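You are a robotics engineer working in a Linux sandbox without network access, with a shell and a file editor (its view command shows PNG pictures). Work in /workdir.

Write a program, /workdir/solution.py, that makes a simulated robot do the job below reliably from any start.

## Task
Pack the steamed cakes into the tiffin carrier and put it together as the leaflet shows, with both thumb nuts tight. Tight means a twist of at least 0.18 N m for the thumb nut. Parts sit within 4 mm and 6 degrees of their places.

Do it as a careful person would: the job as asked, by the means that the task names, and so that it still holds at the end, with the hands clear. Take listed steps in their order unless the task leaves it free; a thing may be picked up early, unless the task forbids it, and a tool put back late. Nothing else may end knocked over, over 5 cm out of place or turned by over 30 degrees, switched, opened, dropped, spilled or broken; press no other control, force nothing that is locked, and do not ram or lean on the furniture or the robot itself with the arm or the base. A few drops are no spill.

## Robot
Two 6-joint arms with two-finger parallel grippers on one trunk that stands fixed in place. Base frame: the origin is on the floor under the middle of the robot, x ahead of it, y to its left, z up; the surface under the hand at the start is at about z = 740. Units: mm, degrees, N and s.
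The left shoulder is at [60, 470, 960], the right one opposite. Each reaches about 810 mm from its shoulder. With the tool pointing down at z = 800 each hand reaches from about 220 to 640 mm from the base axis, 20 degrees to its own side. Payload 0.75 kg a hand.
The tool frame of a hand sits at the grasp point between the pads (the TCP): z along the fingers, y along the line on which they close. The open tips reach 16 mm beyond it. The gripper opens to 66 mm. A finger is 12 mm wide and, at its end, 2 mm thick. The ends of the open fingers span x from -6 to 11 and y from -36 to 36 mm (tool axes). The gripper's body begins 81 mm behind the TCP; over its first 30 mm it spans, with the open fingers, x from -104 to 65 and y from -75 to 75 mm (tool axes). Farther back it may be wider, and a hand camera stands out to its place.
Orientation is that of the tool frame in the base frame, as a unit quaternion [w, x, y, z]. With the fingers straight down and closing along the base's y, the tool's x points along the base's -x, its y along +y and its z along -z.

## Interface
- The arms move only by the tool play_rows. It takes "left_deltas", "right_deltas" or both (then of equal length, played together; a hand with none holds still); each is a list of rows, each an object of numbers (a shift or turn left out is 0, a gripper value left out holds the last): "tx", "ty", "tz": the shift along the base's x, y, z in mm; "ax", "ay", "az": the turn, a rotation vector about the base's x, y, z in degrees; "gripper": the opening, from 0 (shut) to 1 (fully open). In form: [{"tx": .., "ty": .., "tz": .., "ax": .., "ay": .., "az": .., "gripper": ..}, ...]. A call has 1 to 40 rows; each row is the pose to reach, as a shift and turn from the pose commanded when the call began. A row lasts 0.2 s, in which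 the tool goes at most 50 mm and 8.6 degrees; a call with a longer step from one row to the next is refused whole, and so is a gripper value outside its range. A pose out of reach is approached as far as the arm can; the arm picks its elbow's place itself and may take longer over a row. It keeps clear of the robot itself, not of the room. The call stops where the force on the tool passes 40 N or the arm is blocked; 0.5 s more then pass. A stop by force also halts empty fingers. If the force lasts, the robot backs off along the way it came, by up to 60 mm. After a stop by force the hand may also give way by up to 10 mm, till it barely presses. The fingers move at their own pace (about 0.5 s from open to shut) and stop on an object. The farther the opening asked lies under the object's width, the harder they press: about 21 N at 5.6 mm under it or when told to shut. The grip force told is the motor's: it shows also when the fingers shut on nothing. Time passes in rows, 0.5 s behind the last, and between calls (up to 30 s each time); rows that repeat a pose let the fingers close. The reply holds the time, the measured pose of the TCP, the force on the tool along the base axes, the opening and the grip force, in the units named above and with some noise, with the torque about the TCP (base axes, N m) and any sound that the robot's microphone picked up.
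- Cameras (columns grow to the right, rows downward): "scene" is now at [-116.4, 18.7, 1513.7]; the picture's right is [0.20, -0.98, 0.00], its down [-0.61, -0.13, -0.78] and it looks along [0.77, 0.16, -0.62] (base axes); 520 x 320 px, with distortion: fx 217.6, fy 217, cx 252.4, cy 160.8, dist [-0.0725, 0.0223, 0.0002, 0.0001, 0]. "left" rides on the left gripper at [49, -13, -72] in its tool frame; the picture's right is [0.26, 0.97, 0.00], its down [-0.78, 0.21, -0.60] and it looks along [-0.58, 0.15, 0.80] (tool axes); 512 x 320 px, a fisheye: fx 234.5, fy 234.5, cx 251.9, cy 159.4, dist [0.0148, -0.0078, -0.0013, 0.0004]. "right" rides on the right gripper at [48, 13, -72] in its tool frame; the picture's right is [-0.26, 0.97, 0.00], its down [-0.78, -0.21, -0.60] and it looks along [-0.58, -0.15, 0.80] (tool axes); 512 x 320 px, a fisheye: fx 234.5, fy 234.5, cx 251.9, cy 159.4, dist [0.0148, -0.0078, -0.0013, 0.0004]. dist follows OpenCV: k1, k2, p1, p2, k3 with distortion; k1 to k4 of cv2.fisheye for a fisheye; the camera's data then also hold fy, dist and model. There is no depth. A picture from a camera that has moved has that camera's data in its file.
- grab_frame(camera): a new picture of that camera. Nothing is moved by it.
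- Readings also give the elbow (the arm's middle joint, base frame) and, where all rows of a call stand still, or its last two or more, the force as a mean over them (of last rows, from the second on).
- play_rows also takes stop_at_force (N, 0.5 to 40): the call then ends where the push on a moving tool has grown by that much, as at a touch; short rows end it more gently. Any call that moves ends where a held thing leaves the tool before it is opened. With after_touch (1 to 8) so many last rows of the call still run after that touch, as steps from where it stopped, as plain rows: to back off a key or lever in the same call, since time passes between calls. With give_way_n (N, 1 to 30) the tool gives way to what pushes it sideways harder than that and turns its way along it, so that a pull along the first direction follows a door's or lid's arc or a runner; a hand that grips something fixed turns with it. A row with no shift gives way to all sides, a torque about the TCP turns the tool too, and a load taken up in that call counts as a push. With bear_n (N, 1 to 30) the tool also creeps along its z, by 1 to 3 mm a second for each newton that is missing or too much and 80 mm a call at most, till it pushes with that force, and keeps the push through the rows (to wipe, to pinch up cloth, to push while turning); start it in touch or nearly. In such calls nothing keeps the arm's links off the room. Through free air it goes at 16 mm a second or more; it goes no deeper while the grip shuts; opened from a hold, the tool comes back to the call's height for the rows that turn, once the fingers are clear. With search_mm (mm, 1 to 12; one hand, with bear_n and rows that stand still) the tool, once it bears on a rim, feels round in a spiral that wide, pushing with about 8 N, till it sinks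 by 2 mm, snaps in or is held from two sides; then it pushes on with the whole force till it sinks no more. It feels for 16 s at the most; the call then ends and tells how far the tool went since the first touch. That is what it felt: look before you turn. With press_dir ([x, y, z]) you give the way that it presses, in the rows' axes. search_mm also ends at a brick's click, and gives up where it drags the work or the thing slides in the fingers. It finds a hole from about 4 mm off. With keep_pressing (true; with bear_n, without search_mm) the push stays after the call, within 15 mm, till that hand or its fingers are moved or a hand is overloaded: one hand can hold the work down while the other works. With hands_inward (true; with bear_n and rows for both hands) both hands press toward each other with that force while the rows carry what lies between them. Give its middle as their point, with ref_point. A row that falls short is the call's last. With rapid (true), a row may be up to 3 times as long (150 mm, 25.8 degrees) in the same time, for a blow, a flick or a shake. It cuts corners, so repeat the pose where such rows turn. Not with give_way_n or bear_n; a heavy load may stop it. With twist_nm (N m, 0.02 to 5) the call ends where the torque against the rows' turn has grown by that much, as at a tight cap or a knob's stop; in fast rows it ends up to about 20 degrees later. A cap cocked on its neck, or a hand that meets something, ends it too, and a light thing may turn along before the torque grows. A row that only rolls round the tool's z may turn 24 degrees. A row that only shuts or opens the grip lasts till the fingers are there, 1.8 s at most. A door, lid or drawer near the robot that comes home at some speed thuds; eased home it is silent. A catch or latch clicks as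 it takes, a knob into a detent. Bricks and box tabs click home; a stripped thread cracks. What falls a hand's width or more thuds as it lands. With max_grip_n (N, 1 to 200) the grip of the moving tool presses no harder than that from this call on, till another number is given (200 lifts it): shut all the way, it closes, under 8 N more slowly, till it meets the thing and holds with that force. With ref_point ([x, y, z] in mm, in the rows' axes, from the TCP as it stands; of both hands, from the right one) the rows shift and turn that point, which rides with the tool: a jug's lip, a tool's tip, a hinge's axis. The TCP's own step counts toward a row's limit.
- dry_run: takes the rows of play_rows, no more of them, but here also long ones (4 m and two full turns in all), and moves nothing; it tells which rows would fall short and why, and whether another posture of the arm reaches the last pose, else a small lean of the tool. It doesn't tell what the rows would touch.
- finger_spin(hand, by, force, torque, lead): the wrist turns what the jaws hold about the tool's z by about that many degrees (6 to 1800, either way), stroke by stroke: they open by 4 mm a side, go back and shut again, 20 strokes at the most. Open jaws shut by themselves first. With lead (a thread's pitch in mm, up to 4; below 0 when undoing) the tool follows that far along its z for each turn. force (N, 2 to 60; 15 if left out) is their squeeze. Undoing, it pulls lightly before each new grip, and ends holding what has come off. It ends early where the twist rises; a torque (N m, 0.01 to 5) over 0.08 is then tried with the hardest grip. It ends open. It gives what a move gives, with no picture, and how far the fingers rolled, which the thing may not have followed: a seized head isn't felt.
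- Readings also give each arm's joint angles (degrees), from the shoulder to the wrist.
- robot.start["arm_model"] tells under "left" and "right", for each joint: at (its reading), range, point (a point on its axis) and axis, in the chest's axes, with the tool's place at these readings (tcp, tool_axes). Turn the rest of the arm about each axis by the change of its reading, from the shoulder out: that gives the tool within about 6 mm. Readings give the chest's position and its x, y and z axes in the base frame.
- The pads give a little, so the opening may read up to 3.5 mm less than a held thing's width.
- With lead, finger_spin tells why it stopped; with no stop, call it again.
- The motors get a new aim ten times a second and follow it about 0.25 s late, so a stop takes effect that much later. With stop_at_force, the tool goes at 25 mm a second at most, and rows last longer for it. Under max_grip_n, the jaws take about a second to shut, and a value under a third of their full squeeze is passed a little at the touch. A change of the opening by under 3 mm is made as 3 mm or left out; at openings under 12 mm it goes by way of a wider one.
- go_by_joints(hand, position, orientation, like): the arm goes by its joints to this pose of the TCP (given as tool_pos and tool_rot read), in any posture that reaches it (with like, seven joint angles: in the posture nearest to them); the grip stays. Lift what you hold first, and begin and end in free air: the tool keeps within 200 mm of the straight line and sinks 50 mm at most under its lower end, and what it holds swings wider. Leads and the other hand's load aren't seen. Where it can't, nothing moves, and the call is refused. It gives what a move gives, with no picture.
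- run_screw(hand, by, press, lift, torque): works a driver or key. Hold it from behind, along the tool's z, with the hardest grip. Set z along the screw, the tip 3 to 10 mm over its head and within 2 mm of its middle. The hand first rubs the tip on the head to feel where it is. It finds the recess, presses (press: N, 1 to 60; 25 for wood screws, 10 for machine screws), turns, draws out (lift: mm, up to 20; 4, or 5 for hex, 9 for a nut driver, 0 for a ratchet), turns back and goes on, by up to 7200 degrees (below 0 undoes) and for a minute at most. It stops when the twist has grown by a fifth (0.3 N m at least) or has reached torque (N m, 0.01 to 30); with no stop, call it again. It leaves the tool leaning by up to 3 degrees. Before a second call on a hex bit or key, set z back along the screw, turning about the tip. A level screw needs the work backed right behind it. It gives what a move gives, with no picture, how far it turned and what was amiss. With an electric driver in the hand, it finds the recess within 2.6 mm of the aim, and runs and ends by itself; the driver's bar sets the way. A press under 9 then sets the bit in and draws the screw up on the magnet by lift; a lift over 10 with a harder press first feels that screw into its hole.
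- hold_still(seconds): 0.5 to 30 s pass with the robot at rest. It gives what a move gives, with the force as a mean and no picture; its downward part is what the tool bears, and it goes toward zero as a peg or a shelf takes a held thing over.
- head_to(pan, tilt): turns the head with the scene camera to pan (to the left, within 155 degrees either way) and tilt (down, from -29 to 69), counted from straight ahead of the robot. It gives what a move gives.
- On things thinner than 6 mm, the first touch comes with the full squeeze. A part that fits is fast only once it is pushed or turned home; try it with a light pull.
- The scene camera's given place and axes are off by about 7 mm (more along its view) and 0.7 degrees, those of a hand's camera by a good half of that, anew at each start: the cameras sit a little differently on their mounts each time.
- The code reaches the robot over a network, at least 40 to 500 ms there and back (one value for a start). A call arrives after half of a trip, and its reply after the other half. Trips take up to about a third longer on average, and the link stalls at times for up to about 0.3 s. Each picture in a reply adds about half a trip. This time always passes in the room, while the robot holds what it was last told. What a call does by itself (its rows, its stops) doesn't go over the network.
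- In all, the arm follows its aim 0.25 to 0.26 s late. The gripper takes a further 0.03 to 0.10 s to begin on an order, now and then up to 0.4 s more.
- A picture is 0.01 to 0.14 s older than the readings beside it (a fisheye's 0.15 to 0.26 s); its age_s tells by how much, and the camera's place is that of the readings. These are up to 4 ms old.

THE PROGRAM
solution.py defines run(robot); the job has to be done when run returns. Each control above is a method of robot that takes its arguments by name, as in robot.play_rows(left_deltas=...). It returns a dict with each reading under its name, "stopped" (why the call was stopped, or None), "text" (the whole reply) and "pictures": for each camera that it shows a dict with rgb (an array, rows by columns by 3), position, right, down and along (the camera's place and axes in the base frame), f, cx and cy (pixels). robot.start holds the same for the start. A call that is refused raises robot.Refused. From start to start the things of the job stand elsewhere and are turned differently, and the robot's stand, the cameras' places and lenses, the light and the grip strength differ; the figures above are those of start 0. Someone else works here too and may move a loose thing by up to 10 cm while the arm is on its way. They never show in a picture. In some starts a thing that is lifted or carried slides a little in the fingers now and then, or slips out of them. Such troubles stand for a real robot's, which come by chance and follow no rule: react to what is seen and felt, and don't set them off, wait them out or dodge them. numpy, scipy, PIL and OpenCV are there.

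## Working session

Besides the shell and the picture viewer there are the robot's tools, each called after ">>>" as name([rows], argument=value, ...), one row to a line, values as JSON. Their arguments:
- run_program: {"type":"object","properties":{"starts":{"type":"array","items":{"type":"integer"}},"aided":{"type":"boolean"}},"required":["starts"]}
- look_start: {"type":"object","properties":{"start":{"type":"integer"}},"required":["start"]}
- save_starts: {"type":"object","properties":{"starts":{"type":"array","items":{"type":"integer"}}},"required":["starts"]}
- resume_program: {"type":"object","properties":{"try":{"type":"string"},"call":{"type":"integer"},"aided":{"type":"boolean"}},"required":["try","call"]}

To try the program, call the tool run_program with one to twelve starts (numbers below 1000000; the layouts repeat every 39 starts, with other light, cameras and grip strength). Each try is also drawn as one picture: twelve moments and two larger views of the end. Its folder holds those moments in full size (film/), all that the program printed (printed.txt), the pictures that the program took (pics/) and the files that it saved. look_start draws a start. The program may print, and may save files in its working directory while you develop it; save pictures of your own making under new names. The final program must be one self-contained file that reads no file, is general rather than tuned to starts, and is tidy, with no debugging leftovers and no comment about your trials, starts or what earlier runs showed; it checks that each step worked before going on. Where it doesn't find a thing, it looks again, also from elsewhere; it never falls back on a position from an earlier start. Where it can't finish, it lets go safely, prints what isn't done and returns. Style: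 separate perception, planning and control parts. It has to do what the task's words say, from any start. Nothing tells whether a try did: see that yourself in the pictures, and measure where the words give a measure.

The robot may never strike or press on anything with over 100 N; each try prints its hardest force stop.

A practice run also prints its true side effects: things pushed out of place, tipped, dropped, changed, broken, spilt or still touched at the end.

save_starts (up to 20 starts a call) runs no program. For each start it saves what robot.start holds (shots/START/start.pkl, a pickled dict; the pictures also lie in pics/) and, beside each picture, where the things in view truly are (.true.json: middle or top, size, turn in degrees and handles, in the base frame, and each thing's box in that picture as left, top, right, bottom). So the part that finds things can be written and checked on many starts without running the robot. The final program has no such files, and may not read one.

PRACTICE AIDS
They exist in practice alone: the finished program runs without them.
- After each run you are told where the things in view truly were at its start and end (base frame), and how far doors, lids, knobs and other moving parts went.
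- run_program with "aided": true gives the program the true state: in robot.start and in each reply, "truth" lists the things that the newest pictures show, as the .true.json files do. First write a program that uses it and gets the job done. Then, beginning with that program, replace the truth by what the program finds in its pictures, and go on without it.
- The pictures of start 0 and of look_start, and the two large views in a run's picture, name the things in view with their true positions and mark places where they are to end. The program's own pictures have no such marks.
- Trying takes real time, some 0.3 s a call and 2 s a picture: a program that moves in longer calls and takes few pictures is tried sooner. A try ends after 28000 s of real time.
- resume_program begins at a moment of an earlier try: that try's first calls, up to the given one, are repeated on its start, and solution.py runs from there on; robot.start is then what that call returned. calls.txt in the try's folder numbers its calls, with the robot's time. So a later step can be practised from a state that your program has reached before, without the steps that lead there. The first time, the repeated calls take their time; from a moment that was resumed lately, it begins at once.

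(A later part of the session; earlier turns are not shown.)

```bash
cd /workdir; cat src/b_solids.py; cat dev/shapes0.py
```

```text
# ======================================================================================
# Shapes: the solids that the things and the fingers are made of
# ======================================================================================

SAMPLE_MM = 1.5


def line_samples(a, b):
    count = max(3, int(norm(b - a) / SAMPLE_MM + 0.37))
    along = (np.arange(count)[:, None] + 0.5) / count
    return a + along * (b - a), np.tile((b - a) / count, (count, 1))


class Block:
    """A convex solid given by its corners; its top may be of another material than its sides."""

    def __init__(self, corners, material, top=None):
        self.corners = np.array(corners, float)
        self.planes = np.unique(ConvexHull(self.corners).equations.round(6), axis=0)
        self.materials = np.where(self.planes[:, 2] > 0.9, MATERIAL[top or material], MATERIAL[material])
        self.centre = self.corners.mean(0)
        self.reach = norm(self.corners - self.centre, axis=1).max()
        on = np.abs(self.corners @ self.planes[:, :3].T + self.planes[:, 3]) < 1e-2
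        pairs = itertools.combinations(range(len(self.corners)), 2)
        lines = [line_samples(*self.corners[[i, j]]) for i, j in pairs if (on[i] & on[j]).sum() >= 2]
        self.samples = tuple(np.vstack(part) for part in zip(*lines))

    def edges(self, eye):
        """Points on the edges that may show from the eye, and the steps between them."""
        return self.samples

    def cast(self, eye, rays):
        """Distance to the first hit of each ray (inf for none) and the material there."""
        height = self.planes[:, :3] @ eye + self.planes[:, 3]
        slope = rays @ self.planes[:, :3].T
        cross = -height / np.where(slope == 0, 1e-12, slope)
        entries = np.where(slope < 0, cross, -np.inf)
        enter, leave = entries.max(1), np.where(slope >= 0, cross, np.inf).min(1)
        return np.where((enter < leave) & (enter > 0), enter, np.inf), self.materials[entries.argmax(1)]

    def clearance(self, points):
        """How far the points lie outside the solid, at the least."""
        return (points @ self.planes[:, :3].T + self.planes[:, 3]).max(-1)


def box(xs, ys, zs, material, top=None):
    return Block(list(itertools.product(xs, ys, zs)), material, top)


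class Round:
    """A solid of revolution about an upright axis at (x, 0).

    Each profile entry is (radius, z, material of the surface up to the next entry).
    """

    def __init__(self, profile, x=0.0):
        self.axis = np.array([x, 0.0, 0.0])
        self.r, self.z = np.array([entry[:2] for entry in profile], float).T
        self.materials = np.array([MATERIAL[entry[2]] for entry in profile[:-1]])
        self.centre = self.axis + UP * (self.z.min() + self.z.max()) / 2
        self.reach = np.hypot(self.r.max(), np.ptp(self.z) / 2)
        circles = [self.circle(r, z) for r, z in zip(self.r, self.z) if r > 0]
        self.samples = tuple(np.vstack(part) for part in zip(*circles))

    def circle(self, radius, z):
        count = max(16, int(2 * np.pi * radius / SAMPLE_MM + 0.37))
        angle = np.arange(count) * 2 * np.pi / count
        out = np.c_[np.cos(angle), np.sin(angle), np.zeros(count)]
        return self.axis + radius * out + z * UP, np.cross(UP, out) * 2 * np.pi * radius / count

    def edges(self, eye):
        """The circles of the profile and the outlines of the slanted surfaces."""
        eye = eye - self.axis
        parts = [self.samples]
        for r0, r1, z0, z1 in zip(self.r, self.r[1:], self.z, self.z[1:]):
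            if z1 - z0 < 1:
                continue
            cosine = (r0 + (r1 - r0) / (z1 - z0) * (eye[2] - z0)) / max(norm(eye[:2]), 1e-6)
            for side in (-1, 1) if abs(cosine) < 1 else ():
                out = heading(bearing(eye) + side * np.degrees(np.arccos(cosine)))
                parts.append(line_samples(self.axis + r0 * out + z0 * UP, self.axis + r1 * out + z1 * UP))
        return tuple(np.vstack(part) for part in zip(*parts))

    def cast(self, eye, rays):
        eye = eye - self.axis
        r0, z0, dr, dz = self.r[:-1], self.z[:-1], np.diff(self.r), np.diff(self.z)
        across, rise = rays[:, :2] @ eye[:2], rays[:, 2:]
        spread, offset = (rays[:, :2] ** 2).sum(1)[:, None], eye[:2] @ eye[:2]
        with np.errstate(all="ignore"):
            slope = dr / dz
            radius = r0 + slope * (eye[2] - z0)
            a, b = spread - (slope * rise) ** 2, across[:, None] - radius * slope * rise
            root = np.sqrt(b * b - a * (offset - radius ** 2))
            hits = np.stack([(-b - root) / a, (-b + root) / a])
            along = (eye[2] + hits * rise - z0) / dz
            level = (z0 - eye[2]) / rise
            level_along = (np.sqrt(offset + 2 * level * across[:, None] + level ** 2 * spread) - r0) / dr
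            hits, along = np.where(dz == 0, level, hits), np.where(dz == 0, level_along, along)
            hits = np.where((along >= 0) & (along <= 1) & (hits > 0), hits, np.inf).min(0)
        return hits.min(1), self.materials[hits.argmin(1)]

    def clearance(self, points):
        """How far the points lie from the surface."""
        points = points - self.axis
        r, z = np.hypot(points[..., 0], points[..., 1])[..., None], points[..., 2:]
        r0, z0, dr, dz = self.r[:-1], self.z[:-1], np.diff(self.r), np.diff(self.z)
        along = np.clip(((r - r0) * dr + (z - z0) * dz) / (dr * dr + dz * dz), 0, 1)
        return np.hypot(r - r0 - along * dr, z - z0 - along * dz).min(-1)


COLOURS = {
    "unknown": (150, 150, 150,.5), "robot": (40, 40, 40,.3), "board": (80, 80, 80,.2), "board side": (40,40,40,.4), "table": (185, 140, 90,.2), "wood": (180, 115, 65,.2), "wood side": (90,55,30,.5),
    "knob": (170, 110, 70,.3), "knob side": (120,75,45,.4), "steel": (190, 190, 190,.3), "steel side": (70,70,70,.5), "rod": (95, 75, 60,.3), "thread": (200, 200, 200,.3), "hole": (50, 50, 50,.4), "rim": (70, 80, 105,.4), "enamel": (190, 188, 165,.2),
    "cover": (245, 245, 225,.1), "ring": (180, 150, 70,.2), "ring side": (80,65,25,.5), "brass": (200, 160, 40,.3), "brass side": (80,60,15,.5), "cup": (160, 155, 140,.3),
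    "green pan": (30, 100, 55,.3), "yellow pan": (170, 135, 30,.3), "pink pan": (160, 85, 95,.3),
    "green cake": (130, 200, 80,.2), "brown cake": (105, 65, 45,.3), "pink cake": (240, 140, 170,.2)}
if os.path.exists('/workdir/dev/colours.json'): COLOURS.update(json.load(open('/workdir/dev/colours.json')))
MATERIAL = {name: i for i, name in enumerate(COLOURS)}
D = dict(span=76., lug_end=87., lug_w=11., hole=4.1, lug_top=50., lug_t=2., R=63., Rw=62.7, Rb=62.7, Rin=59.8, H=50., rim_h=2.5, rim_in=2., floor=3., seat=27., ring_in=20., ring_out=23., ring_top=8.,
         base_h=14., base_x=95., base_y=67.5, rod_r=2.9, thr_z=171., thr_r=3., tip_z=185.7, tip_r=2., rod_top=187.,
         cov_R=63.5, cov_h=2.5, knob_r=9.5, knob_top=22., cov_lug=2.5,
         foot_in=35.5, foot_t=2.5, grip_l=38., grip_w=8.5, grip_lo=43.5, grip_hi=58., up_w=7.,
         nut_r=12.8, nut_h=14.5, nut_bore=2.8, nut_lo=3.5,
         cup_r0=17.6, cup_r1=20.9, cup_h=23., d1r=21.3, d1z=26., d2r=20., d2z=32.3, d3r=16., d3z=36.4, d4z=38.)
def lugs(d, inner, top, t):
    out = []
    for s in (-1, 1):
        out.append(box((s * inner, s * d['lug_end']), (-d['lug_w'], d['lug_w']), (top - t, top), "steel side", "steel"))
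        out.append(Round([(d['hole'], top + .05, "hole"), (0, top + .05, None)], s * d['span']))
    return out
def shape(name, d=D):
    g = type('G', (), d)
    if name.endswith('pan'):
        return [Round([(0, 0, name), (g.Rb, 0, name), (g.Rw, g.H - g.rim_h, "rim"), (g.R, g.H, "rim"), (g.Rin, g.H, "rim"),(g.Rin, g.H-g.rim_in, "enamel"), (g.Rin, g.floor, "enamel"), (0, g.floor, None)])] + \
            [Round([(g.ring_out, g.floor, "ring side"), (g.ring_out, g.ring_top, "ring"), (g.ring_in, g.ring_top, "ring side"), (g.ring_in, g.floor, None)], s * g.seat) for s in (-1, 1)] + lugs(d, 62, g.lug_top-.1, g.lug_t)
    if name == 'frame':
        return [box((-g.base_x, g.base_x), (-g.base_y, g.base_y), (0, g.base_h), "wood side", "wood")] + [Round([(g.rod_r, g.base_h, "rod"), (g.rod_r, g.thr_z, "thread"), (g.thr_r, g.tip_z, "thread"), (g.tip_r, g.rod_top, "thread"), (0, g.rod_top, None)], s * g.span) for s in (-1, 1)]
    if name == 'cover':
        return [Round([(0, 0, "cover"), (g.cov_R, 0, "cover"), (g.cov_R, g.cov_h, "cover"), (g.knob_r, g.cov_h, "knob side"), (g.knob_r, g.knob_top, "knob"), (0, g.knob_top, None)])] + lugs(d, 62, g.cov_lug-.1, 2)
    if name == 'handle':
        return [box((-g.grip_l, g.grip_l), (-g.grip_w, g.grip_w), (g.grip_lo, g.grip_hi), "knob side", "knob")] + lugs(d, g.foot_in, g.foot_t, g.foot_t) + [box((s * 35.5, s * 37.5), (-g.up_w, g.up_w), (2, 46), "unknown") for s in (-1, 1)]
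    if name == 'nut':
        return [Round([(g.nut_bore, g.nut_lo, "brass side"), (g.nut_r, g.nut_lo, "brass side"), (g.nut_r, g.nut_h, "brass"), (g.nut_bore, g.nut_h, "hole"), (0, g.nut_h, None)])]
    if name.endswith('cake'):
        return [Round([(0, 0, "cup"), (g.cup_r0, 0, "cup"), (g.cup_r1, g.cup_h, name), (g.d1r, g.d1z, name), (g.d2r, g.d2z, name), (g.d3r, g.d3z, name), (0, g.d4z, None)])]
    if name == 'board':
        return [box((-420, 420), (-160, 160), (-9, 0), "board side", "board")]
    if name == 'table':
        return [box((-560, 560), (-195, 260), (-40, -9), "table")]
FINGER = [[(8.4, -0.3, 16), (-1.6, -0.3, 16), (8.4, 0.5, 16), (-1.6, 0.5, 16), (-8.4, 9.3, -11.3), (19.9, 16.8, -32.8),
           (-6.7, 0.9, 1), (23.1, 20.5, -49.4), (23.1, 5.1, -49.4), (-25.1, 18.5, -57.2), (-25.1, 5.7, -57.2)],
          [(17.9 + 10.1 * np.cos(a), y, -51 + 10.1 * np.sin(a)) for a in np.radians(range(0, 360, 30)) for y in (6.9, 22.5)],
          list(itertools.product((-18.6, 21.2), (6.8, 22), (-85, -60.7)))]
FINGERS = {side: [Block(np.array(piece) * [1, side, 1], "robot") for piece in FINGER] for side in (-1, 1)}
```

```bash
cd /workdir; cat src/d_view.py
```

```text
# ======================================================================================
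# Perception: pictures, and fitting the shapes to them
# ======================================================================================

class View:
    """One picture with its lens; `pose` is the camera's, z along its view."""

    def __init__(self, picture):
        self.raw = np.asarray(picture["rgb"], np.float32)
        self.image = self.raw
        self.focal = np.array([picture["f"], picture.get("fy", picture["f"])])
        self.middle = np.array([picture["cx"], picture["cy"]])
        self.fisheye = picture.get("model") == "fisheye"
        dist = np.r_[picture.get("dist", []), np.zeros(5)]
        self.dist = dist[:4] if self.fisheye else dist[[0, 1, 4]]
        axes = np.column_stack([picture[name] for name in ("right", "down", "along")])
        self.pose = pose(picture["position"], Rotation.from_matrix(axes).as_matrix())
        self.free = np.ones(self.raw.shape[:2], bool)

    def bent(self, x):
        return x * (1 + sum(k * x ** (2 * i + 2) for i, k in enumerate(self.dist)))

    def project_local(self, points):
        side = np.maximum(np.hypot(points[..., 0], points[..., 1]), 1e-9)
        angle = np.minimum(np.arctan2(side, points[..., 2]), 1.45 if self.fisheye else 1.15)
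        radius = self.bent(angle if self.fisheye else np.tan(angle))
        return points[..., :2] * (radius / side)[..., None] * self.focal + self.middle

    def project(self, points):
        return self.project_local(apply(inverse(self.pose), points))

    def rays(self, pixels):
        """Directions in the base frame."""
        flat = (np.asarray(pixels, float) - self.middle) / self.focal
        radius = np.maximum(norm(flat, axis=-1), 1e-9)
        x = radius.copy()
        for _ in range(8):
            x += radius - self.bent(x)
        angle = x if self.fisheye else np.arctan(x)
        local = np.concatenate([flat * (np.sin(angle) / radius)[..., None], np.cos(angle)[..., None]], -1)
        return local @ self.pose[:3, :3].T

    def on_plane(self, pixels, z):
        rays = self.rays(pixels)
        return self.pose[:3, 3] + rays * ((z - self.pose[2, 3]) / np.minimum(rays[..., 2:], -1e-3))

    def inside(self, pixels, margin=2):
        size = np.array(self.raw.shape[1::-1])
        ok = ((pixels >= margin) & (pixels <= size - 1 - margin)).all(-1)
        return ok & (norm(pixels - self.middle, axis=-1) < 250 - margin) if self.fisheye else ok

    def shows(self, pixels, margin=2):
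        """Whether the pixels lie in the picture and clear of the robot."""
        ok = self.inside(pixels, margin)
        index = np.where(ok[..., None], np.rint(pixels), 0).astype(int)
        return ok & self.free[index[..., 1], index[..., 0]]

    def sample(self, pixels, image=None):
        image = self.image if image is None else image
        flat = pixels.reshape(-1, 2).astype(np.float32)
        padded = np.vstack([flat, np.zeros((256 - len(flat) % 256, 2), np.float32)]).reshape(-1, 256, 2)
        values = cv2.remap(image, padded, None, cv2.INTER_LINEAR, borderMode=cv2.BORDER_REPLICATE)
        return values.reshape((-1,) + image.shape[2:])[:len(flat)].reshape(pixels.shape[:-1] + image.shape[2:])


class Thing:
    """A rigid thing: its shape, its pose and how well that pose is known."""

    def __init__(self, kind, at, solids=None):
        self.kind = kind
        self.pose = at
        self.solids = shape(kind) if solids is None else solids

    @property
    def place(self):
        return self.pose[:3, 3]


def cast(things, eye, rays):
    """Per ray: the distance to the first thing, that thing's index and the material."""
    depth = np.full(len(rays), np.inf)
    owner = np.full(len(rays), -1)
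    material = np.full(len(rays), MATERIAL["unknown"])
    for index, thing in enumerate(things):
        local_eye, local_rays = apply(inverse(thing.pose), eye), rays @ thing.pose[:3, :3]
        for solid in thing.solids:
            to_centre = solid.centre - local_eye
            grazing = to_centre @ to_centre - solid.reach ** 2
            near = np.flatnonzero(local_rays @ to_centre > (np.sqrt(grazing) if grazing > 0 else -np.inf))
            if len(near):
                distance, hit = solid.cast(local_eye, local_rays[near])
                first = distance < depth[near]
                near = near[first]
                depth[near], owner[near], material[near] = distance[first], index, hit[first]
    return depth, owner, material


def visible_edges(view, things, chosen, spacing=3.0):
    """Edge points of the chosen things that should show, with the materials on both sides."""
    eye = view.pose[:3, 3]
    parts = []
    for index in chosen:
        thing = things[index]
        edges = [solid.edges(apply(inverse(thing.pose), eye)) for solid in thing.solids]
        local, steps = (np.vstack(part) for part in zip(*edges))
        pixels = view.project(apply(thing.pose, local))
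        tangent = view.project(apply(thing.pose, local + steps)) - pixels
        travelled = np.cumsum(np.minimum(norm(tangent, axis=1), spacing)) // spacing
        keep = np.flatnonzero((np.diff(travelled, prepend=-1) > 0) & view.shows(pixels, 4))
        parts.append((np.full(len(keep), index), keep, local[keep], pixels[keep],
                      unit(tangent[keep] @ [[0, 1], [-1, 0]]), norm(apply(thing.pose, local[keep]) - eye, axis=1)))
    owner, serial, local, pixels, normal, distance = (np.concatenate(part) for part in zip(*parts))
    probes = pixels + np.array([-0.9, 0.9, -3.2, 3.2])[:, None, None] * normal
    depth, hit, material = (a.reshape(4, -1) for a in cast(things, eye, view.rays(probes.reshape(-1, 2))))
    depth, mine, slack = depth[:2] - distance, hit[:2] == owner, 3 + 0.035 * distance
    keep = (mine & (np.abs(depth) < 3 * slack)).any(0) & (material[0] != material[1])
    keep &= (depth.max(0) > -0.4 * slack) & (mine | (depth > -0.3 * slack)).all(0) & (depth.min(0) > -3 * slack)
    shades = np.einsum("knc,nc->kn", MEAN_COLOUR[material], CONTRAST[material[0], material[1]])
    keep &= np.maximum(shades[0] - shades[2], shades[3] - shades[1]) <= 0.7 * (shades[1] - shades[0])
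    return dict(owner=owner[keep], serial=serial[keep], local=local[keep], pixels=pixels[keep], normal=normal[keep],
                material=material[:2].T[keep])


def match_edges(view, edges, reach):
    """Finds each edge along its normal; gives the offsets and how clear the finds are."""
    offsets = np.arange(-reach - 2, reach + 2.1, 0.5)
    normal = edges["normal"]
    tangent = normal @ [[0, 1], [-1, 0]]
    line = edges["pixels"][:, None] + offsets[:, None] * normal[:, None]
    profile = sum(view.sample(line + k * tangent[:, None]) for k in (-1, 0, 1)) / 3
    step = (profile[:, 6:] + profile[:, 5:-1] + profile[:, 4:-2] - profile[:, 2:-4] - profile[:, 1:-5] - profile[:, :-6]) / 3
    offsets, line = offsets[3:-3], line[:, 3:-3]
    first, second = edges["material"].T
    expected = CONTRAST[first, second]
    signed = np.einsum("nlc,nc->nl", step, expected)
    strength = np.where(expected.any(1)[:, None], signed, norm(step, axis=2)) * view.shows(line, 3)
    inner = strength[:, 1:-1]
    peak = (inner >= strength[:, :-2]) & (inner > strength[:, 2:]) & (inner > 5)
    score = np.where(peak, np.sqrt(np.abs(inner)) * np.exp(-0.5 * (offsets[1:-1] / (0.7 * reach)) ** 2), 0)
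    rows, best = np.arange(len(score)), score.argmax(1) + 1
    before, at, after = (strength[rows, best + k] for k in (-1, 0, 1))
    fine = 0.25 * (before - after) / np.minimum(before - 2 * at + after, -1e-6)
    return offsets[best] + np.clip(fine, -0.5, 0.5), np.where(score.max(1) > 0, np.clip(at / 30, 0, 1), 0)


def contrast_table():
    """For each pair of materials, the colour direction that tells them apart best."""
    scatter = [np.outer(colour, colour) * spread ** 2 + np.eye(3) * 14 ** 2 for *colour, spread in COLOURS.values()]
    table = np.zeros((len(scatter), len(scatter), 3))
    for i, j in itertools.permutations(range(len(scatter)), 2):
        if MATERIAL["unknown"] not in (i, j) or MATERIAL["robot"] in (i, j):
            both = scatter[i] + scatter[j]
            table[i, j] = unit(np.linalg.solve(0.25 * both + np.eye(3) * 15 ** 2, MEAN_COLOUR[j] - MEAN_COLOUR[i]))
    return table


MEAN_COLOUR = np.array(list(COLOURS.values()), float)[:, :3]
CONTRAST = contrast_table()


class Fit:
    """Fits the camera's pose and the poses of some things to one picture.

    `spreads` maps a thing (or the view itself) to how far it may be from its present pose:
    six standard deviations, of shifts and turns in base axes, or a 6 x k matrix of such modes.
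    `landmarks` are matched but stay put, `carried` things ride with the camera, and the other
    `things` only hide what lies behind them.
    """

    def __init__(self, view, things, spreads, landmarks=(), carried=()):
        self.view, self.things, self.carried = view, list(things), list(carried)
        self.free = list(spreads)
        self.modes = [np.diag(s)[:, np.flatnonzero(s)] if np.ndim(s) == 1 else s for s in spreads.values()]
        self.ends = np.cumsum([0] + [m.shape[1] for m in self.modes])
        self.chosen = [i for i, t in enumerate(self.things) if t in spreads or t in landmarks]
        self.first = {item: item.pose for item in [view] + self.things}
        self.x = np.zeros(self.ends[-1])
        self.covariance = np.eye(len(self.x))
        self.edges, self.weight, self.error = None, None, None

    def set(self, x):
        self.x = x
        for item, start in self.first.items():
            item.pose = start
        for item, modes, a, b in zip(self.free, self.modes, self.ends, self.ends[1:]):
            item.pose = moved(item.pose, modes @ x[a:b])
        for thing in self.carried:
            thing.pose = self.view.pose @ inverse(self.first[self.view]) @ thing.pose

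    def project(self, edges):
        poses = np.array([thing.pose for thing in self.things])[edges["owner"]]
        return self.view.project(np.einsum("nij,nj->ni", poses[:, :3, :3], edges["local"]) + poses[:, :3, 3])

    def jacobian(self, edges):
        x, base, columns = self.x, self.project(edges), []
        for nudge in np.eye(len(x)) * 1e-3:
            self.set(x + nudge)
            columns.append((self.project(edges) - base) * 1e3)
        self.set(x)
        return np.stack(columns, -1) if columns else np.zeros((len(base), 2, 0))

    def search(self, particles=800):
        """Looks for the best match anywhere within the spreads."""
        edges = visible_edges(self.view, self.things, self.chosen)
        count = len(edges["owner"])
        if count < 8:
            return self
        edges = {key: value[::count // 300 + 1] for key, value in edges.items()}
        slopes = self.jacobian(edges)
        reach = int(np.clip(2.5 * np.percentile(norm(slopes, axis=2), 80), 6, 45))
        maps = edge_maps(self.view, edges, reach)
        count, rng = len(maps), np.random.default_rng(0)
        stiffness = np.einsum("nik,nil->kl", slopes, slopes) / count
        crowd = np.vstack([np.zeros(len(self.x)), 1.2 * rng.normal(size=(3 * particles, len(self.x)))])
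        for blur in [b for b in (7, 5, 4, 3, 2, 1.5, 1, 0.7) if b <= 0.4 * reach]:
            size = 2 * int(0.6 * blur) + 1
            stack = cv2.dilate(maps.reshape(-1, maps.shape[2]), np.ones((size, size), np.uint8))
            stack = cv2.GaussianBlur(stack, (0, 0), 0.5 * blur).reshape(maps.shape)
            shape_of_steps = np.linalg.cholesky(np.linalg.inv(stiffness / (0.5 * blur) ** 2 + 6 * np.eye(len(self.x))))
            for _ in range(3):
                at = np.clip(np.rint(slopes.reshape(2 * count, -1) @ crowd.T).astype(int) + reach, 0, 2 * reach)
                score = stack[np.arange(count)[:, None], at[1::2], at[::2]].mean(0)
                best = crowd[np.argsort(0.002 * ((crowd + self.x) ** 2).sum(1) - score)[:particles // 16]]
                crowd = np.vstack([best, np.repeat(best, 15, 0) + rng.normal(size=(15 * len(best), len(self.x))) @ shape_of_steps.T])
        self.set(self.x + crowd[0])
        return self

    def refine(self, reaches=(4, 3, 2, 2)):
        """Pulls the edges onto the picture's, paying less and less heed to strays."""
        for reach in reaches:
            edges = visible_edges(self.view, self.things, self.chosen)
            offset, clearness = match_edges(self.view, edges, reach)
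            slopes = np.einsum("ni,nik->nk", edges["normal"], self.jacobian(edges))
            step = np.zeros(len(self.x))
            for scale in (0.6 * reach, 0.4 * reach, 0.3 * reach):
                error = offset - slopes @ step
                weight = clearness / (1 + (error / scale) ** 2) ** 2
                self.covariance = np.linalg.inv(slopes.T * weight @ slopes + np.eye(len(step)))
                step = self.covariance @ (slopes.T @ (weight * offset) - self.x)
            self.set(self.x + step)
            self.edges, self.weight, self.error = edges, clearness, offset - slopes @ step
        return self

    def support(self, thing, *materials):
        """How many of a thing's expected edge points were found, and which share of them."""
        mine = self.edges["owner"] == self.things.index(thing)
        if materials:
            mine &= np.isin(self.edges["material"], [MATERIAL[m] for m in materials]).any(1)
        found = int((mine & (self.weight > 0.3) & (np.abs(self.error) < 1.2)).sum())
        return found, found / max(mine.sum(), 1)

    def doubt(self, item):
        """Standard deviations of an item's fitted pose."""
        i = self.free.index(item)
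        part = slice(self.ends[i], self.ends[i + 1])
        return np.sqrt(np.diag(self.modes[i] @ self.covariance[part, part] @ self.modes[i].T))


def edge_maps(view, edges, reach):
    """For each edge point, a map of how much the picture around it looks like that edge."""
    smooth = cv2.GaussianBlur(view.image, (0, 0), 0.8)
    slopes = np.dstack([cv2.Sobel(smooth, cv2.CV_32F, 1, 0), cv2.Sobel(smooth, cv2.CV_32F, 0, 1)]) / 8
    slopes /= norm(slopes, axis=2, keepdims=True) + 4
    grid = np.dstack(np.meshgrid(*map(np.arange, view.raw.shape[1::-1])))
    seen = view.shows(grid)
    padded = np.pad(slopes * seen[..., None], ((reach, reach), (reach, reach), (0, 0)))
    hidden = np.pad(~seen, reach, constant_values=True)
    maps = []
    for (u, v), normal, pair in zip(np.rint(edges["pixels"]).astype(int), edges["normal"], edges["material"]):
        window = np.s_[v:v + 2 * reach + 1, u:u + 2 * reach + 1]
        across = padded[window][..., :3] * np.float32(normal[0]) + padded[window][..., 3:] * np.float32(normal[1])
        expected = CONTRAST[tuple(pair)].astype(np.float32)
        likeness = np.maximum(across @ expected, 0) ** 2 if expected.any() else 0.6 * (across ** 2).sum(2)
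        maps.append(np.where(hidden[window], 0.12, likeness))
    return np.array(maps, np.float32)


def finger_things(tool, gap):
    return [Thing("finger", tool @ pose((0, side * gap / 2, 0)), FINGERS[side]) for side in (-1, 1)]


def mask_fingers(view, tool, gap):
    """Marks the pixels that the fingers cover, with a margin."""
    covered = np.zeros(view.raw.shape[:2], np.uint8)
    for finger in finger_things(tool, gap):
        for solid in finger.solids:
            outline = cv2.convexHull(np.rint(view.project(apply(finger.pose, solid.samples[0]))).astype(np.int32))
            cv2.fillConvexPoly(covered, outline, 1)
    view.free = cv2.dilate(covered, np.ones((7, 7), np.uint8)) == 0
```

```bash
cd /workdir; cat dev/lib.py dev/kin.py dev/base.py; cat dev/learncol.py
```

```text
import sys,pickle,json,glob,os
def load(*fs):
    for f in fs: exec(compile(open(f).read(),f,'exec'),globals())
load('/workdir/src/a_geom.py','/workdir/src/b_solids.py','/workdir/dev/shapes0.py','/workdir/src/d_view.py')
KIND=lambda n:n.replace('tiffin ','').replace('steamed ','').replace('carrying ','').replace('thumb ','').replace('black work ','')
def truth_things(ts):
    out=[];seen=set()
    for t in ts:
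        k=KIND(t['name'])
        if k in('leaflet','prayer mat') or (k,tuple(t['centre'])) in seen: continue
        seen.add((k,tuple(t['centre'])))
        th=Thing(k,flat_pose(*t['centre'][:2],749,t['yaw'])); th.tilted=bool(t.get('tilt')); th.t=t; out.append(th)
        if k=='board': th=Thing('table',th.pose.copy()); th.tilted=False; out.append(th)
    return out
def overlay(view,edges,scale=3,off=None,w=None,img=None):
    im=cv2.resize(np.clip(view.raw if img is None else img,0,255).astype(np.uint8)[...,::-1],None,fx=scale,fy=scale,interpolation=cv2.INTER_CUBIC)
    for i,p in enumerate(edges['pixels']):
        c=(0,255,0) if w is None or w[i]>0.1 else (0,0,255)
        cv2.circle(im,tuple(np.rint(((p+.5)*scale-.5)*4).astype(int)),int(scale*1.3),c,-1,cv2.LINE_AA,2)
    return im
from kin import q2R
NOM={}
def mount_of(d,h):
    v=View(d['pictures'][h]); T=pose(d[h+'_tool_pos'],q2R(d[h+'_tool_rot'])); v.pose=inverse(T)@v.pose; m0=v.pose.copy()
    fs=finger_things(np.eye(4),d[h+'_finger_gap']); Fit(v,fs,{v:[3,3,3.5,.2,.2,.2]},fs).search().refine()
    return m0,v.pose.copy()
def hand_view(l,mounts):
    h=l['cam']; v=View(l['pic']); m0,m=mounts[h]; v.tool_read=v.pose@inverse(m0); v.pose=v.tool_read@m; v.mount=m; v.read=v.pose.copy()
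    mask_fingers(v,v.tool_read,l['last'][h+'_finger_gap']); return v
def sheet(ims,cols,name='v/a.png'):
    ims=list(ims)
    while len(ims)%cols: ims.append(ims[0]*0)
    cv2.imwrite(name,np.vstack([np.hstack(ims[i:i+cols]) for i in range(0,len(ims),cols)]))
import numpy as np
from scipy.spatial.transform import Rotation as Rot
def q2R(q): return Rot.from_quat([q[1],q[2],q[3],q[0]]).as_matrix()
def R2q(R):
    q=Rot.from_matrix(R).as_quat(); return [float(q[3]),float(q[0]),float(q[1]),float(q[2])]
def rv(v): return Rot.from_rotvec(np.radians(v)).as_matrix()
def lg(R): return np.degrees(Rot.from_matrix(R).as_rotvec())
def Rz(a):
    c,s=np.cos(np.radians(a)),np.sin(np.radians(a)); return np.array([[c,-s,0],[s,c,0],[0,0,1]])
def Ry(a):
    c,s=np.cos(np.radians(a)),np.sin(np.radians(a)); return np.array([[c,0,s],[0,1,0],[-s,0,c]])
def Rx(a):
    c,s=np.cos(np.radians(a)),np.sin(np.radians(a)); return np.array([[1,0,0],[0,c,-s],[0,s,c]])
SG={'left':-1,'right':1}
def fk(h,q):
    s=SG[h]; R=Rz(s*q[0])@Ry(q[1]); p=np.array([60,-470*s,960.])+R@[59.55,0,300]
    R=R@Ry(q[2]); p=p+R@[0,0,300]
    R=R@Rz(s*q[3])@Ry(q[4])@Rz(s*q[5])
    return p+R@[0,0,199.8],R
def ik(h,p,R):
    s=SG[h]; w=np.array(p)-R[:,2]*199.8-[60,-470*s,960.]
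    az=np.degrees(np.arctan2(w[1],w[0])); r=np.hypot(w[0],w[1]); d=np.hypot(r,w[2]); L1=np.hypot(59.55,300); off=np.degrees(np.arctan2(59.55,300))
    c=(d*d-L1*L1-300*300)/(2*L1*300)
    if abs(c)>1: return None
    e=np.arccos(c); a=np.arctan2(r,w[2])-np.arctan2(300*np.sin(e),L1+300*np.cos(e))
    q2=np.degrees(a)-off; q3=np.degrees(e)+off
    M=(Rz(az)@Ry(q2+q3)).T@R
    q5=np.degrees(np.arccos(np.clip(M[2,2],-1,1))); q4=np.degrees(np.arctan2(M[1,2],M[0,2])); q6=np.degrees(np.arctan2(M[2,1],-M[2,0]))
    return np.array([s*az,q2,q3,s*q4,q5,s*q6])
def q6(r,h): q=r[h+'_joint angles']; return np.array(q[:2]+q[3:],float)
import numpy as np
from scipy.spatial.transform import Rotation as Rot
def q2R(q): return Rot.from_quat([q[1],q[2],q[3],q[0]]).as_matrix()
def R2q(R):
    q=Rot.from_matrix(R).as_quat(); return [float(q[3]),float(q[0]),float(q[1]),float(q[2])]
def rv(v): return Rot.from_rotvec(np.radians(v)).as_matrix()
def lg(R): return np.degrees(Rot.from_matrix(R).as_rotvec())
def Rz(a):
    c,s=np.cos(np.radians(a)),np.sin(np.radians(a)); return np.array([[c,-s,0],[s,c,0],[0,0,1]])
def Ry(a):
    c,s=np.cos(np.radians(a)),np.sin(np.radians(a)); return np.array([[c,0,s],[0,1,0],[-s,0,c]])
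def Rx(a):
    c,s=np.cos(np.radians(a)),np.sin(np.radians(a)); return np.array([[1,0,0],[0,c,-s],[0,s,c]])
SG={'left':-1,'right':1}
def fk(h,q):
    s=SG[h]; R=Rz(s*q[0])@Ry(q[1]); p=np.array([60,-470*s,960.])+R@[59.55,0,300]
    R=R@Ry(q[2]); p=p+R@[0,0,300]
    R=R@Rz(s*q[3])@Ry(q[4])@Rz(s*q[5])
    return p+R@[0,0,199.8],R
def ik(h,p,R):
    s=SG[h]; w=np.array(p)-R[:,2]*199.8-[60,-470*s,960.]
    az=np.degrees(np.arctan2(w[1],w[0])); r=np.hypot(w[0],w[1]); d=np.hypot(r,w[2]); L1=np.hypot(59.55,300); off=np.degrees(np.arctan2(59.55,300))
    c=(d*d-L1*L1-300*300)/(2*L1*300)
    if abs(c)>1: return None
    e=np.arccos(c); a=np.arctan2(r,w[2])-np.arctan2(300*np.sin(e),L1+300*np.cos(e))
    q2=np.degrees(a)-off; q3=np.degrees(e)+off
    M=(Rz(az)@Ry(q2+q3)).T@R
    q5=np.degrees(np.arccos(np.clip(M[2,2],-1,1))); q4=np.degrees(np.arctan2(M[1,2],M[0,2])); q6=np.degrees(np.arctan2(M[2,1],-M[2,0]))
    return np.array([s*az,q2,q3,s*q4,q5,s*q6])
def q6(r,h): q=r[h+'_joint angles']; return np.array(q[:2]+q[3:],float)
import cv2, pickle, time
DOWN=np.diag([-1.,1,-1])
def tool(yaw=0,pitch=0,roll=0):
    return rv([0,0,yaw])@rv([0,-pitch,0])@rv([roll,0,0])@DOWN
class Bot:
    def __init__(s,robot):
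        s.r=robot; s.last=robot.start; s.log=[]; s.moves=[]; s.truth0=robot.start.get('truth')
        s.cmd={h:[np.array(robot.start[h+'_tool_pos'],float),q2R(robot.start[h+'_tool_rot'])] for h in('left','right')}
    def meas(s,h): return np.array(s.last[h+'_tool_pos'],float),q2R(s.last[h+'_tool_rot'])
    def go(s,h,p,R,grip=None,step=40,hold=2,quiet=False,**kw):
        p=np.array(p,float); q=ik(h,p,R)
        if q is None or q[2]<20 or q[1]>69 or q[4]>124 or abs(q[5])>174:
            print('SKIP',h,p,None if q is None else np.round(q)); return None
        p0,R0=s.cmd[h]; d=np.array(p,float)-p0; w=lg(R@R0.T)
        n=int(max(1,np.ceil(np.linalg.norm(d)/step),np.ceil(np.linalg.norm(w)/8)))
        rows=[]
        for i in range(1,n+1+hold):
            f=min(i/n,1); row=dict(zip(['tx','ty','tz','ax','ay','az'],map(float,np.r_[d*f,w*f])))
            if grip is not None: row['gripper']=grip
            rows.append(row)
        s.last=s.r.play_rows(**{h+'_deltas':rows},**kw); s.cmd[h]=[np.array(p,float),R]
        pm,Rm=s.meas(h)
        s.moves.append((h,q,q6(s.last,h),p,R,pm,Rm,s.last[h+'_ft_force'],s.last[h+'_torque']))
        if not quiet: print(h,np.round(p),'q',np.round(q),'e',np.round(pm-p,1),'dq',np.round(q6(s.last,h)-q,1),s.last['stopped'] or '', 'gap',s.last[h+'_finger_gap'])
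        return s.last
    def snap(s,cam,name=''):
        r=s.r.grab_frame(camera=cam); s.log.append(dict(name=name,cam=cam,pic=r['pictures'][cam],truth=r.get('truth'),last={k:v for k,v in s.last.items() if k not in('pictures','truth')},cmd={h:list(v) for h,v in s.cmd.items()})); return r
    def view(s,h,p,R,name='',**kw):
        if s.go(h,p,R,**kw) is not None: s.snap(h,name)
    def save(s): pickle.dump(dict(log=s.log,moves=s.moves,truth=s.truth0),open('log.pkl','wb'))
import sys; sys.path.insert(0,'dev')
from lib import *
stats={k:[] for k in COLOURS}; errs=[]; boards=[]
def collect(v,th):
    g=np.dstack(np.meshgrid(np.arange(0,v.raw.shape[1],1.),np.arange(0,320,1.)))
    dep,own,mat=cast(th,v.pose[:3,3],v.rays(g.reshape(-1,2))); mat=mat.reshape(g.shape[:2]); ok=v.shows(g)
    b=np.median(v.raw[(mat==MATERIAL['board'])&ok],0); boards.append(b); im=v.raw*80/b
    for k,i in MATERIAL.items():
        m=cv2.erode(((mat==i)&ok).astype(np.uint8),np.ones((3,3),np.uint8))>0
        if m.sum()>6 and k!='unknown': stats[k].append(np.median(im[m],0))
for s in range(39):
    d=pickle.load(open(f'shots/{s}/start.pkl','rb'))
    th=[t for t in truth_things(sum([json.load(open(f'shots/{s}/pics/000_{c}.true.json'))['things'] for c in('scene','left','right')],[])) if not t.tilted]
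    for h in('left','right'):
        v=hand_view(dict(cam=h,pic=d['pictures'][h],last=d),{h:mount_of(d,h)})
        f=Fit(v,th,{v:[7,7,7,3,3,3.5]},[t for t in th if t.kind!='table']).search().refine((5,4,3,2))
        q=np.mean((f.weight>.3)&(abs(f.error)<1.2)); T=v.pose@inverse(v.mount); e=step_between(v.tool_read,T)
        w=(T[:3,3]-200*T[:3,2])-(v.tool_read[:3,3]-200*v.tool_read[:3,2])
        if s<12 or q<.65: print(s,h,np.round(e,1),'wrist',np.round(w,1),round(q,2))
        if q>.65: collect(v,th); errs.append(np.r_[e,w])
print(np.round(np.mean(errs,0),1),np.round(np.std(errs,0),1),np.round(np.abs(errs).max(0),1))
print('board',np.round(np.percentile(boards,[0,50,100],axis=0)))
st=pickle.load(open('shots/15/start.pkl','rb')); mounts={h:mount_of(st,h) for h in('left','right')}
d=pickle.load(open('runs/005_start15/log.pkl','rb'))
for l,(h,_,_,T) in zip(d['log'],pickle.load(open('dev/poses005.pkl','rb'))):
    v=hand_view(l,mounts); v.pose=T@v.mount; collect(v,[t for t in truth_things(l['truth']) if not t.tilted])
out={}
for k,a in stats.items():
    if len(a)>3:
        a=np.array(a); m=np.median(a,0); lum=a@m/(m@m); r=a-lum[:,None]*m
        print(f'{k:12s} n={len(a):3d}',np.round(m),'lum',np.round(np.percentile(lum,[2,16,84,98]),2),'chroma sd',np.round(r.std(0),1)); out[k]=[*np.round(m).tolist(),round(float(lum.std()),2)]
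json.dump(out,open('dev/colours_new.json','w'))
```

View /workdir/start0/pics/000_scene.png

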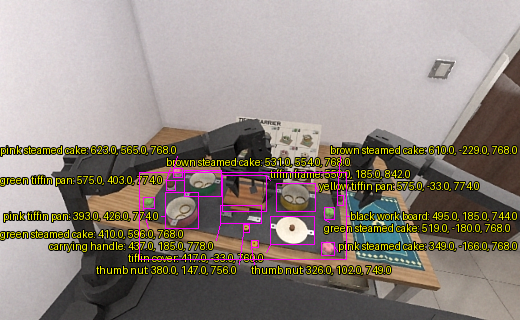

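```bash
cd /workdir; cat dev/ba.py; cat solution.py | sed -n '/^def run/,$p'; ls runs/005_start15 runs/005_start15/pics | head -80; cat shots/0/pics/000_scene.true.json | head -c 3000
```

```text
import sys; sys.path.insert(0,'dev')
import lib
from lib import *
st=pickle.load(open('shots/15/start.pkl','rb')); mounts={h:mount_of(st,h) for h in('left','right')}
d=pickle.load(open('runs/005_start15/log.pkl','rb'))
base=truth_things(d['truth']+sum([l['truth'] for l in d['log'][:3]],[]))
base=[t for t in base if not t.tilted]
gp=[t for t in base if t.kind=='green pan'][0]; gp2=Thing('green pan',flat_pose(565,424,749,82))
allth=base+[gp2]
for t in allth: t.p0=t.pose.copy()
views=[]
for i,l in enumerate(d['log'][:24]):
    v=hand_view(l,mounts); tg=[t for t in l['truth'] if 'green tiffin' in t['name']]
    v.th=[gp2 if (t is gp and i>=7) else t for t in base]; v.l=l
    lm=[t for t in v.th if t.kind!='table']
    f=Fit(v,v.th,{v:[7,7,7,2.5,2.5,2.5]},lm).search().refine((5,4,3,2)); views.append(v)
    print(i,l['cam'],np.round(step_between(v.tool_read,v.pose@inverse(v.mount)),1),np.round(np.mean((f.weight>.3)&(abs(f.error)<1.2)),2), tg[0]['centre'] if tg else '')
names=list(D); x0=np.array([D[k] for k in names]); x=x0.copy()
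def setdims(x):
    dd=dict(zip(names,x))
    for t in allth: t.solids=shape(t.kind,dd)
def locs(v,e):
    out=np.zeros_like(e['local'])
    for o in np.unique(e['owner']):
        t=v.th[o]; P=np.vstack([s.edges(apply(inverse(t.pose),v.pose[:3,3]))[0] for s in t.solids]); k=e['owner']==o
        out[k]=P[np.minimum(e['serial'][k],len(P)-1)]
    bad=norm(out-e['local'],axis=1)>.2
    out[bad]=e['local'][bad]
    return out
for it,reach in enumerate((6,6,5,4,4,3,3,2,2)):
    setdims(x); N=len(x)+3*len(allth)+6*len(views); H=np.zeros((N,N)); g=np.zeros(N); data=[]
    for v in views:
        lm=[t for t in v.th if t.kind!='table']
        f=Fit(v,v.th,{v:np.ones(6),**{t:[1,1,0,0,0,1] for t in lm}}); e=visible_edges(v,v.th,f.chosen); off,cl=match_edges(v,e,reach)
        data.append((f,e,off,cl,np.einsum('ni,nik->nk',e['normal'],f.jacobian(e)),lm,np.zeros((len(off),len(x)))))
    for k in range(len(x)):
        setdims(x+0.004*np.eye(len(x))[k])
        for v,(f,e,off,cl,J,lm,Jd) in zip(views,data):
            Jd[:,k]=np.einsum('ni,ni->n',e['normal'],f.project({**e,'local':locs(v,e)})-e['pixels'])/.004
    for vi,(v,(f,e,off,cl,J,lm,Jd)) in enumerate(zip(views,data)):
        idx=np.r_[np.arange(len(x)),len(x)+3*len(allth)+6*vi+np.arange(6),np.concatenate([len(x)+3*allth.index(t)+np.arange(3) for t in lm])]
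        A=np.c_[Jd,J]; w=cl/(1+(off/(.5*reach))**2)**2; H[np.ix_(idx,idx)]+=A.T*w@A; g[idx]+=A.T@(w*off)
    pr=1/np.r_[np.full(len(x),2.),np.concatenate([[.4,.4,.4] if t.kind not in('frame','board','handle') else [.05,.05,.05] for t in allth]),np.tile([7,7,7,3,3,3],len(views))]**2
    for k in('lug_end','R','H','rod_top','cov_R','knob_top','grip_hi','lug_w'): pr[names.index(k)]=1/.05**2
    dev=np.r_[x-x0,np.concatenate([step_between(t.p0,t.pose)[[0,1,5]] for t in allth]),np.zeros(6*len(views))]
    s=np.linalg.solve(H+np.diag(pr),g-pr*dev); x=x+s[:len(x)]
    for i,t in enumerate(allth): a=s[len(x)+3*i:][:3]; t.pose=moved(t.pose,np.array([a[0],a[1],0,0,0,a[2]]))
    for i,v in enumerate(views): v.pose=moved(v.pose,s[len(x)+3*len(allth)+6*i:][:6])
    print(it,np.median(np.concatenate([abs(q[2][q[3]>.3]) for q in data])))
print(dict(zip(names,np.round(x,1).tolist())))
print([(t.kind,np.round(step_between(t.p0,t.pose)[[0,1,5]],1).tolist()) for t in allth])
pickle.dump([(v.l['cam'],v.l['last'],v.tool_read,v.pose@inverse(v.mount)) for v in views],open('dev/poses005.pkl','wb'))
sheet([overlay(views[i],data[i][1],1.7,w=data[i][3]*(abs(data[i][2])<1.2)) for i in (4,8,13,18,20,23)],2)
def run(robot):
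    b=Bot(robot); L='left'; Rr='right'
    p=np.array([400,250,1000.]); R=tool(0,-15)
    r=robot.go_by_joints(hand=L,position=list(p),orientation=R2q(R)); b.last=r; b.cmd[L]=[p,R]
    q0=ik(L,p,R); print('gbj',np.round(q6(r,L)-q0,2),r['left_tool_pos'])
    r=robot.hold_still(seconds=5); print('hold',np.round(q6(r,L)-q0,2),r['left_tool_pos'])
    seq=list(np.arange(0.4,3.3,0.4))+list(np.arange(2.8,-3.3,-0.4))+list(np.arange(-2.8,0.1,0.4))
    for i,d in enumerate(seq):
        q=q0+d*np.array([1,1,-1,1,1,1]); pp,RR=fk(L,q)
        b.go(L,pp,RR,quiet=True,hold=1)
        qm=ik(L,*b.meas(L))
        print(f'{d:5.1f}',np.round((qm-q0)*[1,1,-1,1,1,1],2),np.round((q6(b.last,L)-qm),1),b.last['left_ft_force'])
        if i%2==1: b.snap(L,'sweep')
    r=robot.hold_still(seconds=10); b.last=r;print('hold',np.round((ik(L,*b.meas(L))-q0)*[1,1,-1,1,1,1],2))
    for h,y,yaw in((L,330,10),(Rr,-330,-10)):
        b.go(h,[480,y,1150],tool(yaw,65))
        for g in (1,0.75,0.5,0.25,0):
            b.go(h,[480,y,1150],tool(yaw,65),grip=g,hold=4); b.snap(h,'fingers')
    b.save()
runs/005_start15:
calls.txt
film
film.png
log.pkl
pics
printed.txt
solution.py

runs/005_start15/pics:
000_left.json
000_left.png
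000_right.json
000_right.png
000_scene.json
000_scene.png
002_left.json
002_left.png
004_left.json
004_left.png
007_left.json
007_left.png
009_left.json
009_left.png
012_left.json
012_left.png
014_left.json
014_left.png
018_left.json
018_left.png
020_left.json
020_left.png
022_left.json
022_left.png
025_left.json
025_left.png
027_left.json
027_left.png
031_left.json
031_left.png
034_left.json
034_left.png
037_left.json
037_left.png
039_left.json
039_left.png
041_left.json
041_left.png
045_left.json
045_left.png
047_left.json
047_left.png
049_left.json
049_left.png
052_left.json
052_left.png
056_left.json
056_left.png
061_right.json
061_right.png
065_right.json
065_right.png
067_right.json
067_right.png
072_right.json
072_right.png
074_right.json
074_right.png
077_right.json
077_right.png
079_right.json
079_right.png
081_right.json
081_right.png
084_right.json
084_right.png
085_left.json
085_left.png
{"time_s": 0.0, "things": [{"name": "tiffin frame", "centre": [550.0, 185.0, 842.0], "size": [190.0, 135.0, 187.0], "yaw": -90.0, "tilt": 0, "foot_top_z": [749.0, 936.0], "box": [222, 175, 266, 211]}, {"name": "green tiffin pan", "centre": [575.0, 403.0, 774.0], "size": [174.0, 126.0, 50.0], "yaw": -90.0, "tilt": 0, "foot_top_z": [749.0, 799.0], "box": [184, 170, 221, 196]}, {"name": "green steamed cake", "centre": [410.0, 596.0, 768.0], "size": [42.0, 42.0, 38.0], "yaw": 114.0, "tilt": 0, "foot_top_z": [749.0, 787.0], "box": [143, 197, 154, 208]}, {"name": "green steamed cake", "centre": [519.0, -180.0, 768.0], "size": [42.0, 42.0, 38.0], "yaw": -94.0, "tilt": 0, "foot_top_z": [749.0, 787.0], "box": [324, 207, 334, 219]}, {"name": "yellow tiffin pan", "centre": [575.0, -33.0, 774.0], "size": [174.0, 126.0, 50.0], "yaw": -90.0, "tilt": 0, "foot_top_z": [749.0, 799.0], "box":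 [276, 183, 315, 211]}, {"name": "brown steamed cake", "centre": [531.0, 554.0, 768.0], "size": [42.0, 42.0, 38.0], "yaw": -176.0, "tilt": 0, "foot_top_z": [749.0, 787.0], "box": [166, 180, 175, 190]}, {"name": "brown steamed cake", "centre": [610.0, -229.0, 768.0], "size": [42.0, 42.0, 38.0], "yaw": 92.0, "tilt": 0, "foot_top_z": [749.0, 787.0], "box": [337, 195, 343, 205]}, {"name": "pink tiffin pan", "centre": [393.0, 426.0, 774.0], "size": [174.0, 126.0, 50.0], "yaw": 6.0, "tilt": 0, "foot_top_z": [749.0, 799.0], "box": [165, 192, 198, 228]}, {"name": "pink steamed cake", "centre": [623.0, 565.0, 768.0], "size": [42.0, 42.0, 38.0], "yaw": -167.0, "tilt": 0, "foot_top_z": [749.0, 787.0], "box": [173, 168, 182, 177]}, {"name": "pink steamed cake", "centre": [349.0, -166.0, 768.0], "size": [42.0, 42.0, 38.0], "yaw": 43.0, "tilt": 0, "foot_top_z": [749.0, 787.0], "box": [321, 242, 334, 255]}, {"name": "tiffin cover", "centre": [417.0, -33.0, 760.0], "size": [174.0, 127.0, 22.0], "yaw": -90.0, "tilt": 0, "foot_top_z": [749.0, 771.0], "box": [270, 216, 314, 244]}, {"name": "carrying handle", "centre": [437.0, 185.0, 778.0], "size": [174.0, 22.0, 58.0], "yaw": -90.0, "tilt": 0, "foot_top_z": [749.0, 807.0], "box": [220, 205, 261, 223]}, {"name": "thumb nut", "centre": [326.0, 102.0, 749.0], "size": [26.0, 26.0, 15.0], "yaw": 25.0, "tilt": 20, "foot_top_z": [736.0, 762.0], "box": [251, 240, 258, 247]}, {"name": "thumb nut", "centre": [380.0, 147.0, 756.0], "size": [26.0, 26.0, 15.0], "yaw": -90.0, "tilt": 0, "foot_top_z": [749.0, 764.0], "box": [243, 224, 249, 232]}, {"name": "black work board", "centre": [495.0, 185.0, 744.0], "size": [840.0, 320.0, 9.0], "yaw": -90.0, "tilt": 0, "foot_top_z": [740.0, 749.0], "box": [139, 172, 346, 259]}]}
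```

```bash
cd /workdir; cat dev/mont.py; python dev/mont.py v/a.png 3 1.2 runs/005_start15/pics/0{04,09,20,27,39,47,52,56,67,74,81,84}_*.png
```

```text
import sys,cv2,numpy as np
# mont.py out cols scale files...
o=sys.argv[1]; cols=int(sys.argv[2]); s=float(sys.argv[3]); fs=sys.argv[4:]
ims=[]
for f in fs:
    im=cv2.imread(f); 
    if im.shape[1]!=512: im=cv2.resize(im,(512,320),interpolation=cv2.INTER_AREA)
    im=cv2.resize(im,None,fx=s,fy=s,interpolation=cv2.INTER_CUBIC if s>1 else cv2.INTER_AREA)
    cv2.putText(im,f.split('/')[-1][:-4],(5,16),0,0.5,(0,0,255),1); ims.append(im)
while len(ims)%cols: ims.append(np.zeros_like(ims[0]))
cv2.imwrite(o,np.vstack([np.hstack(ims[i:i+cols]) for i in range(0,len(ims),cols)]))
```

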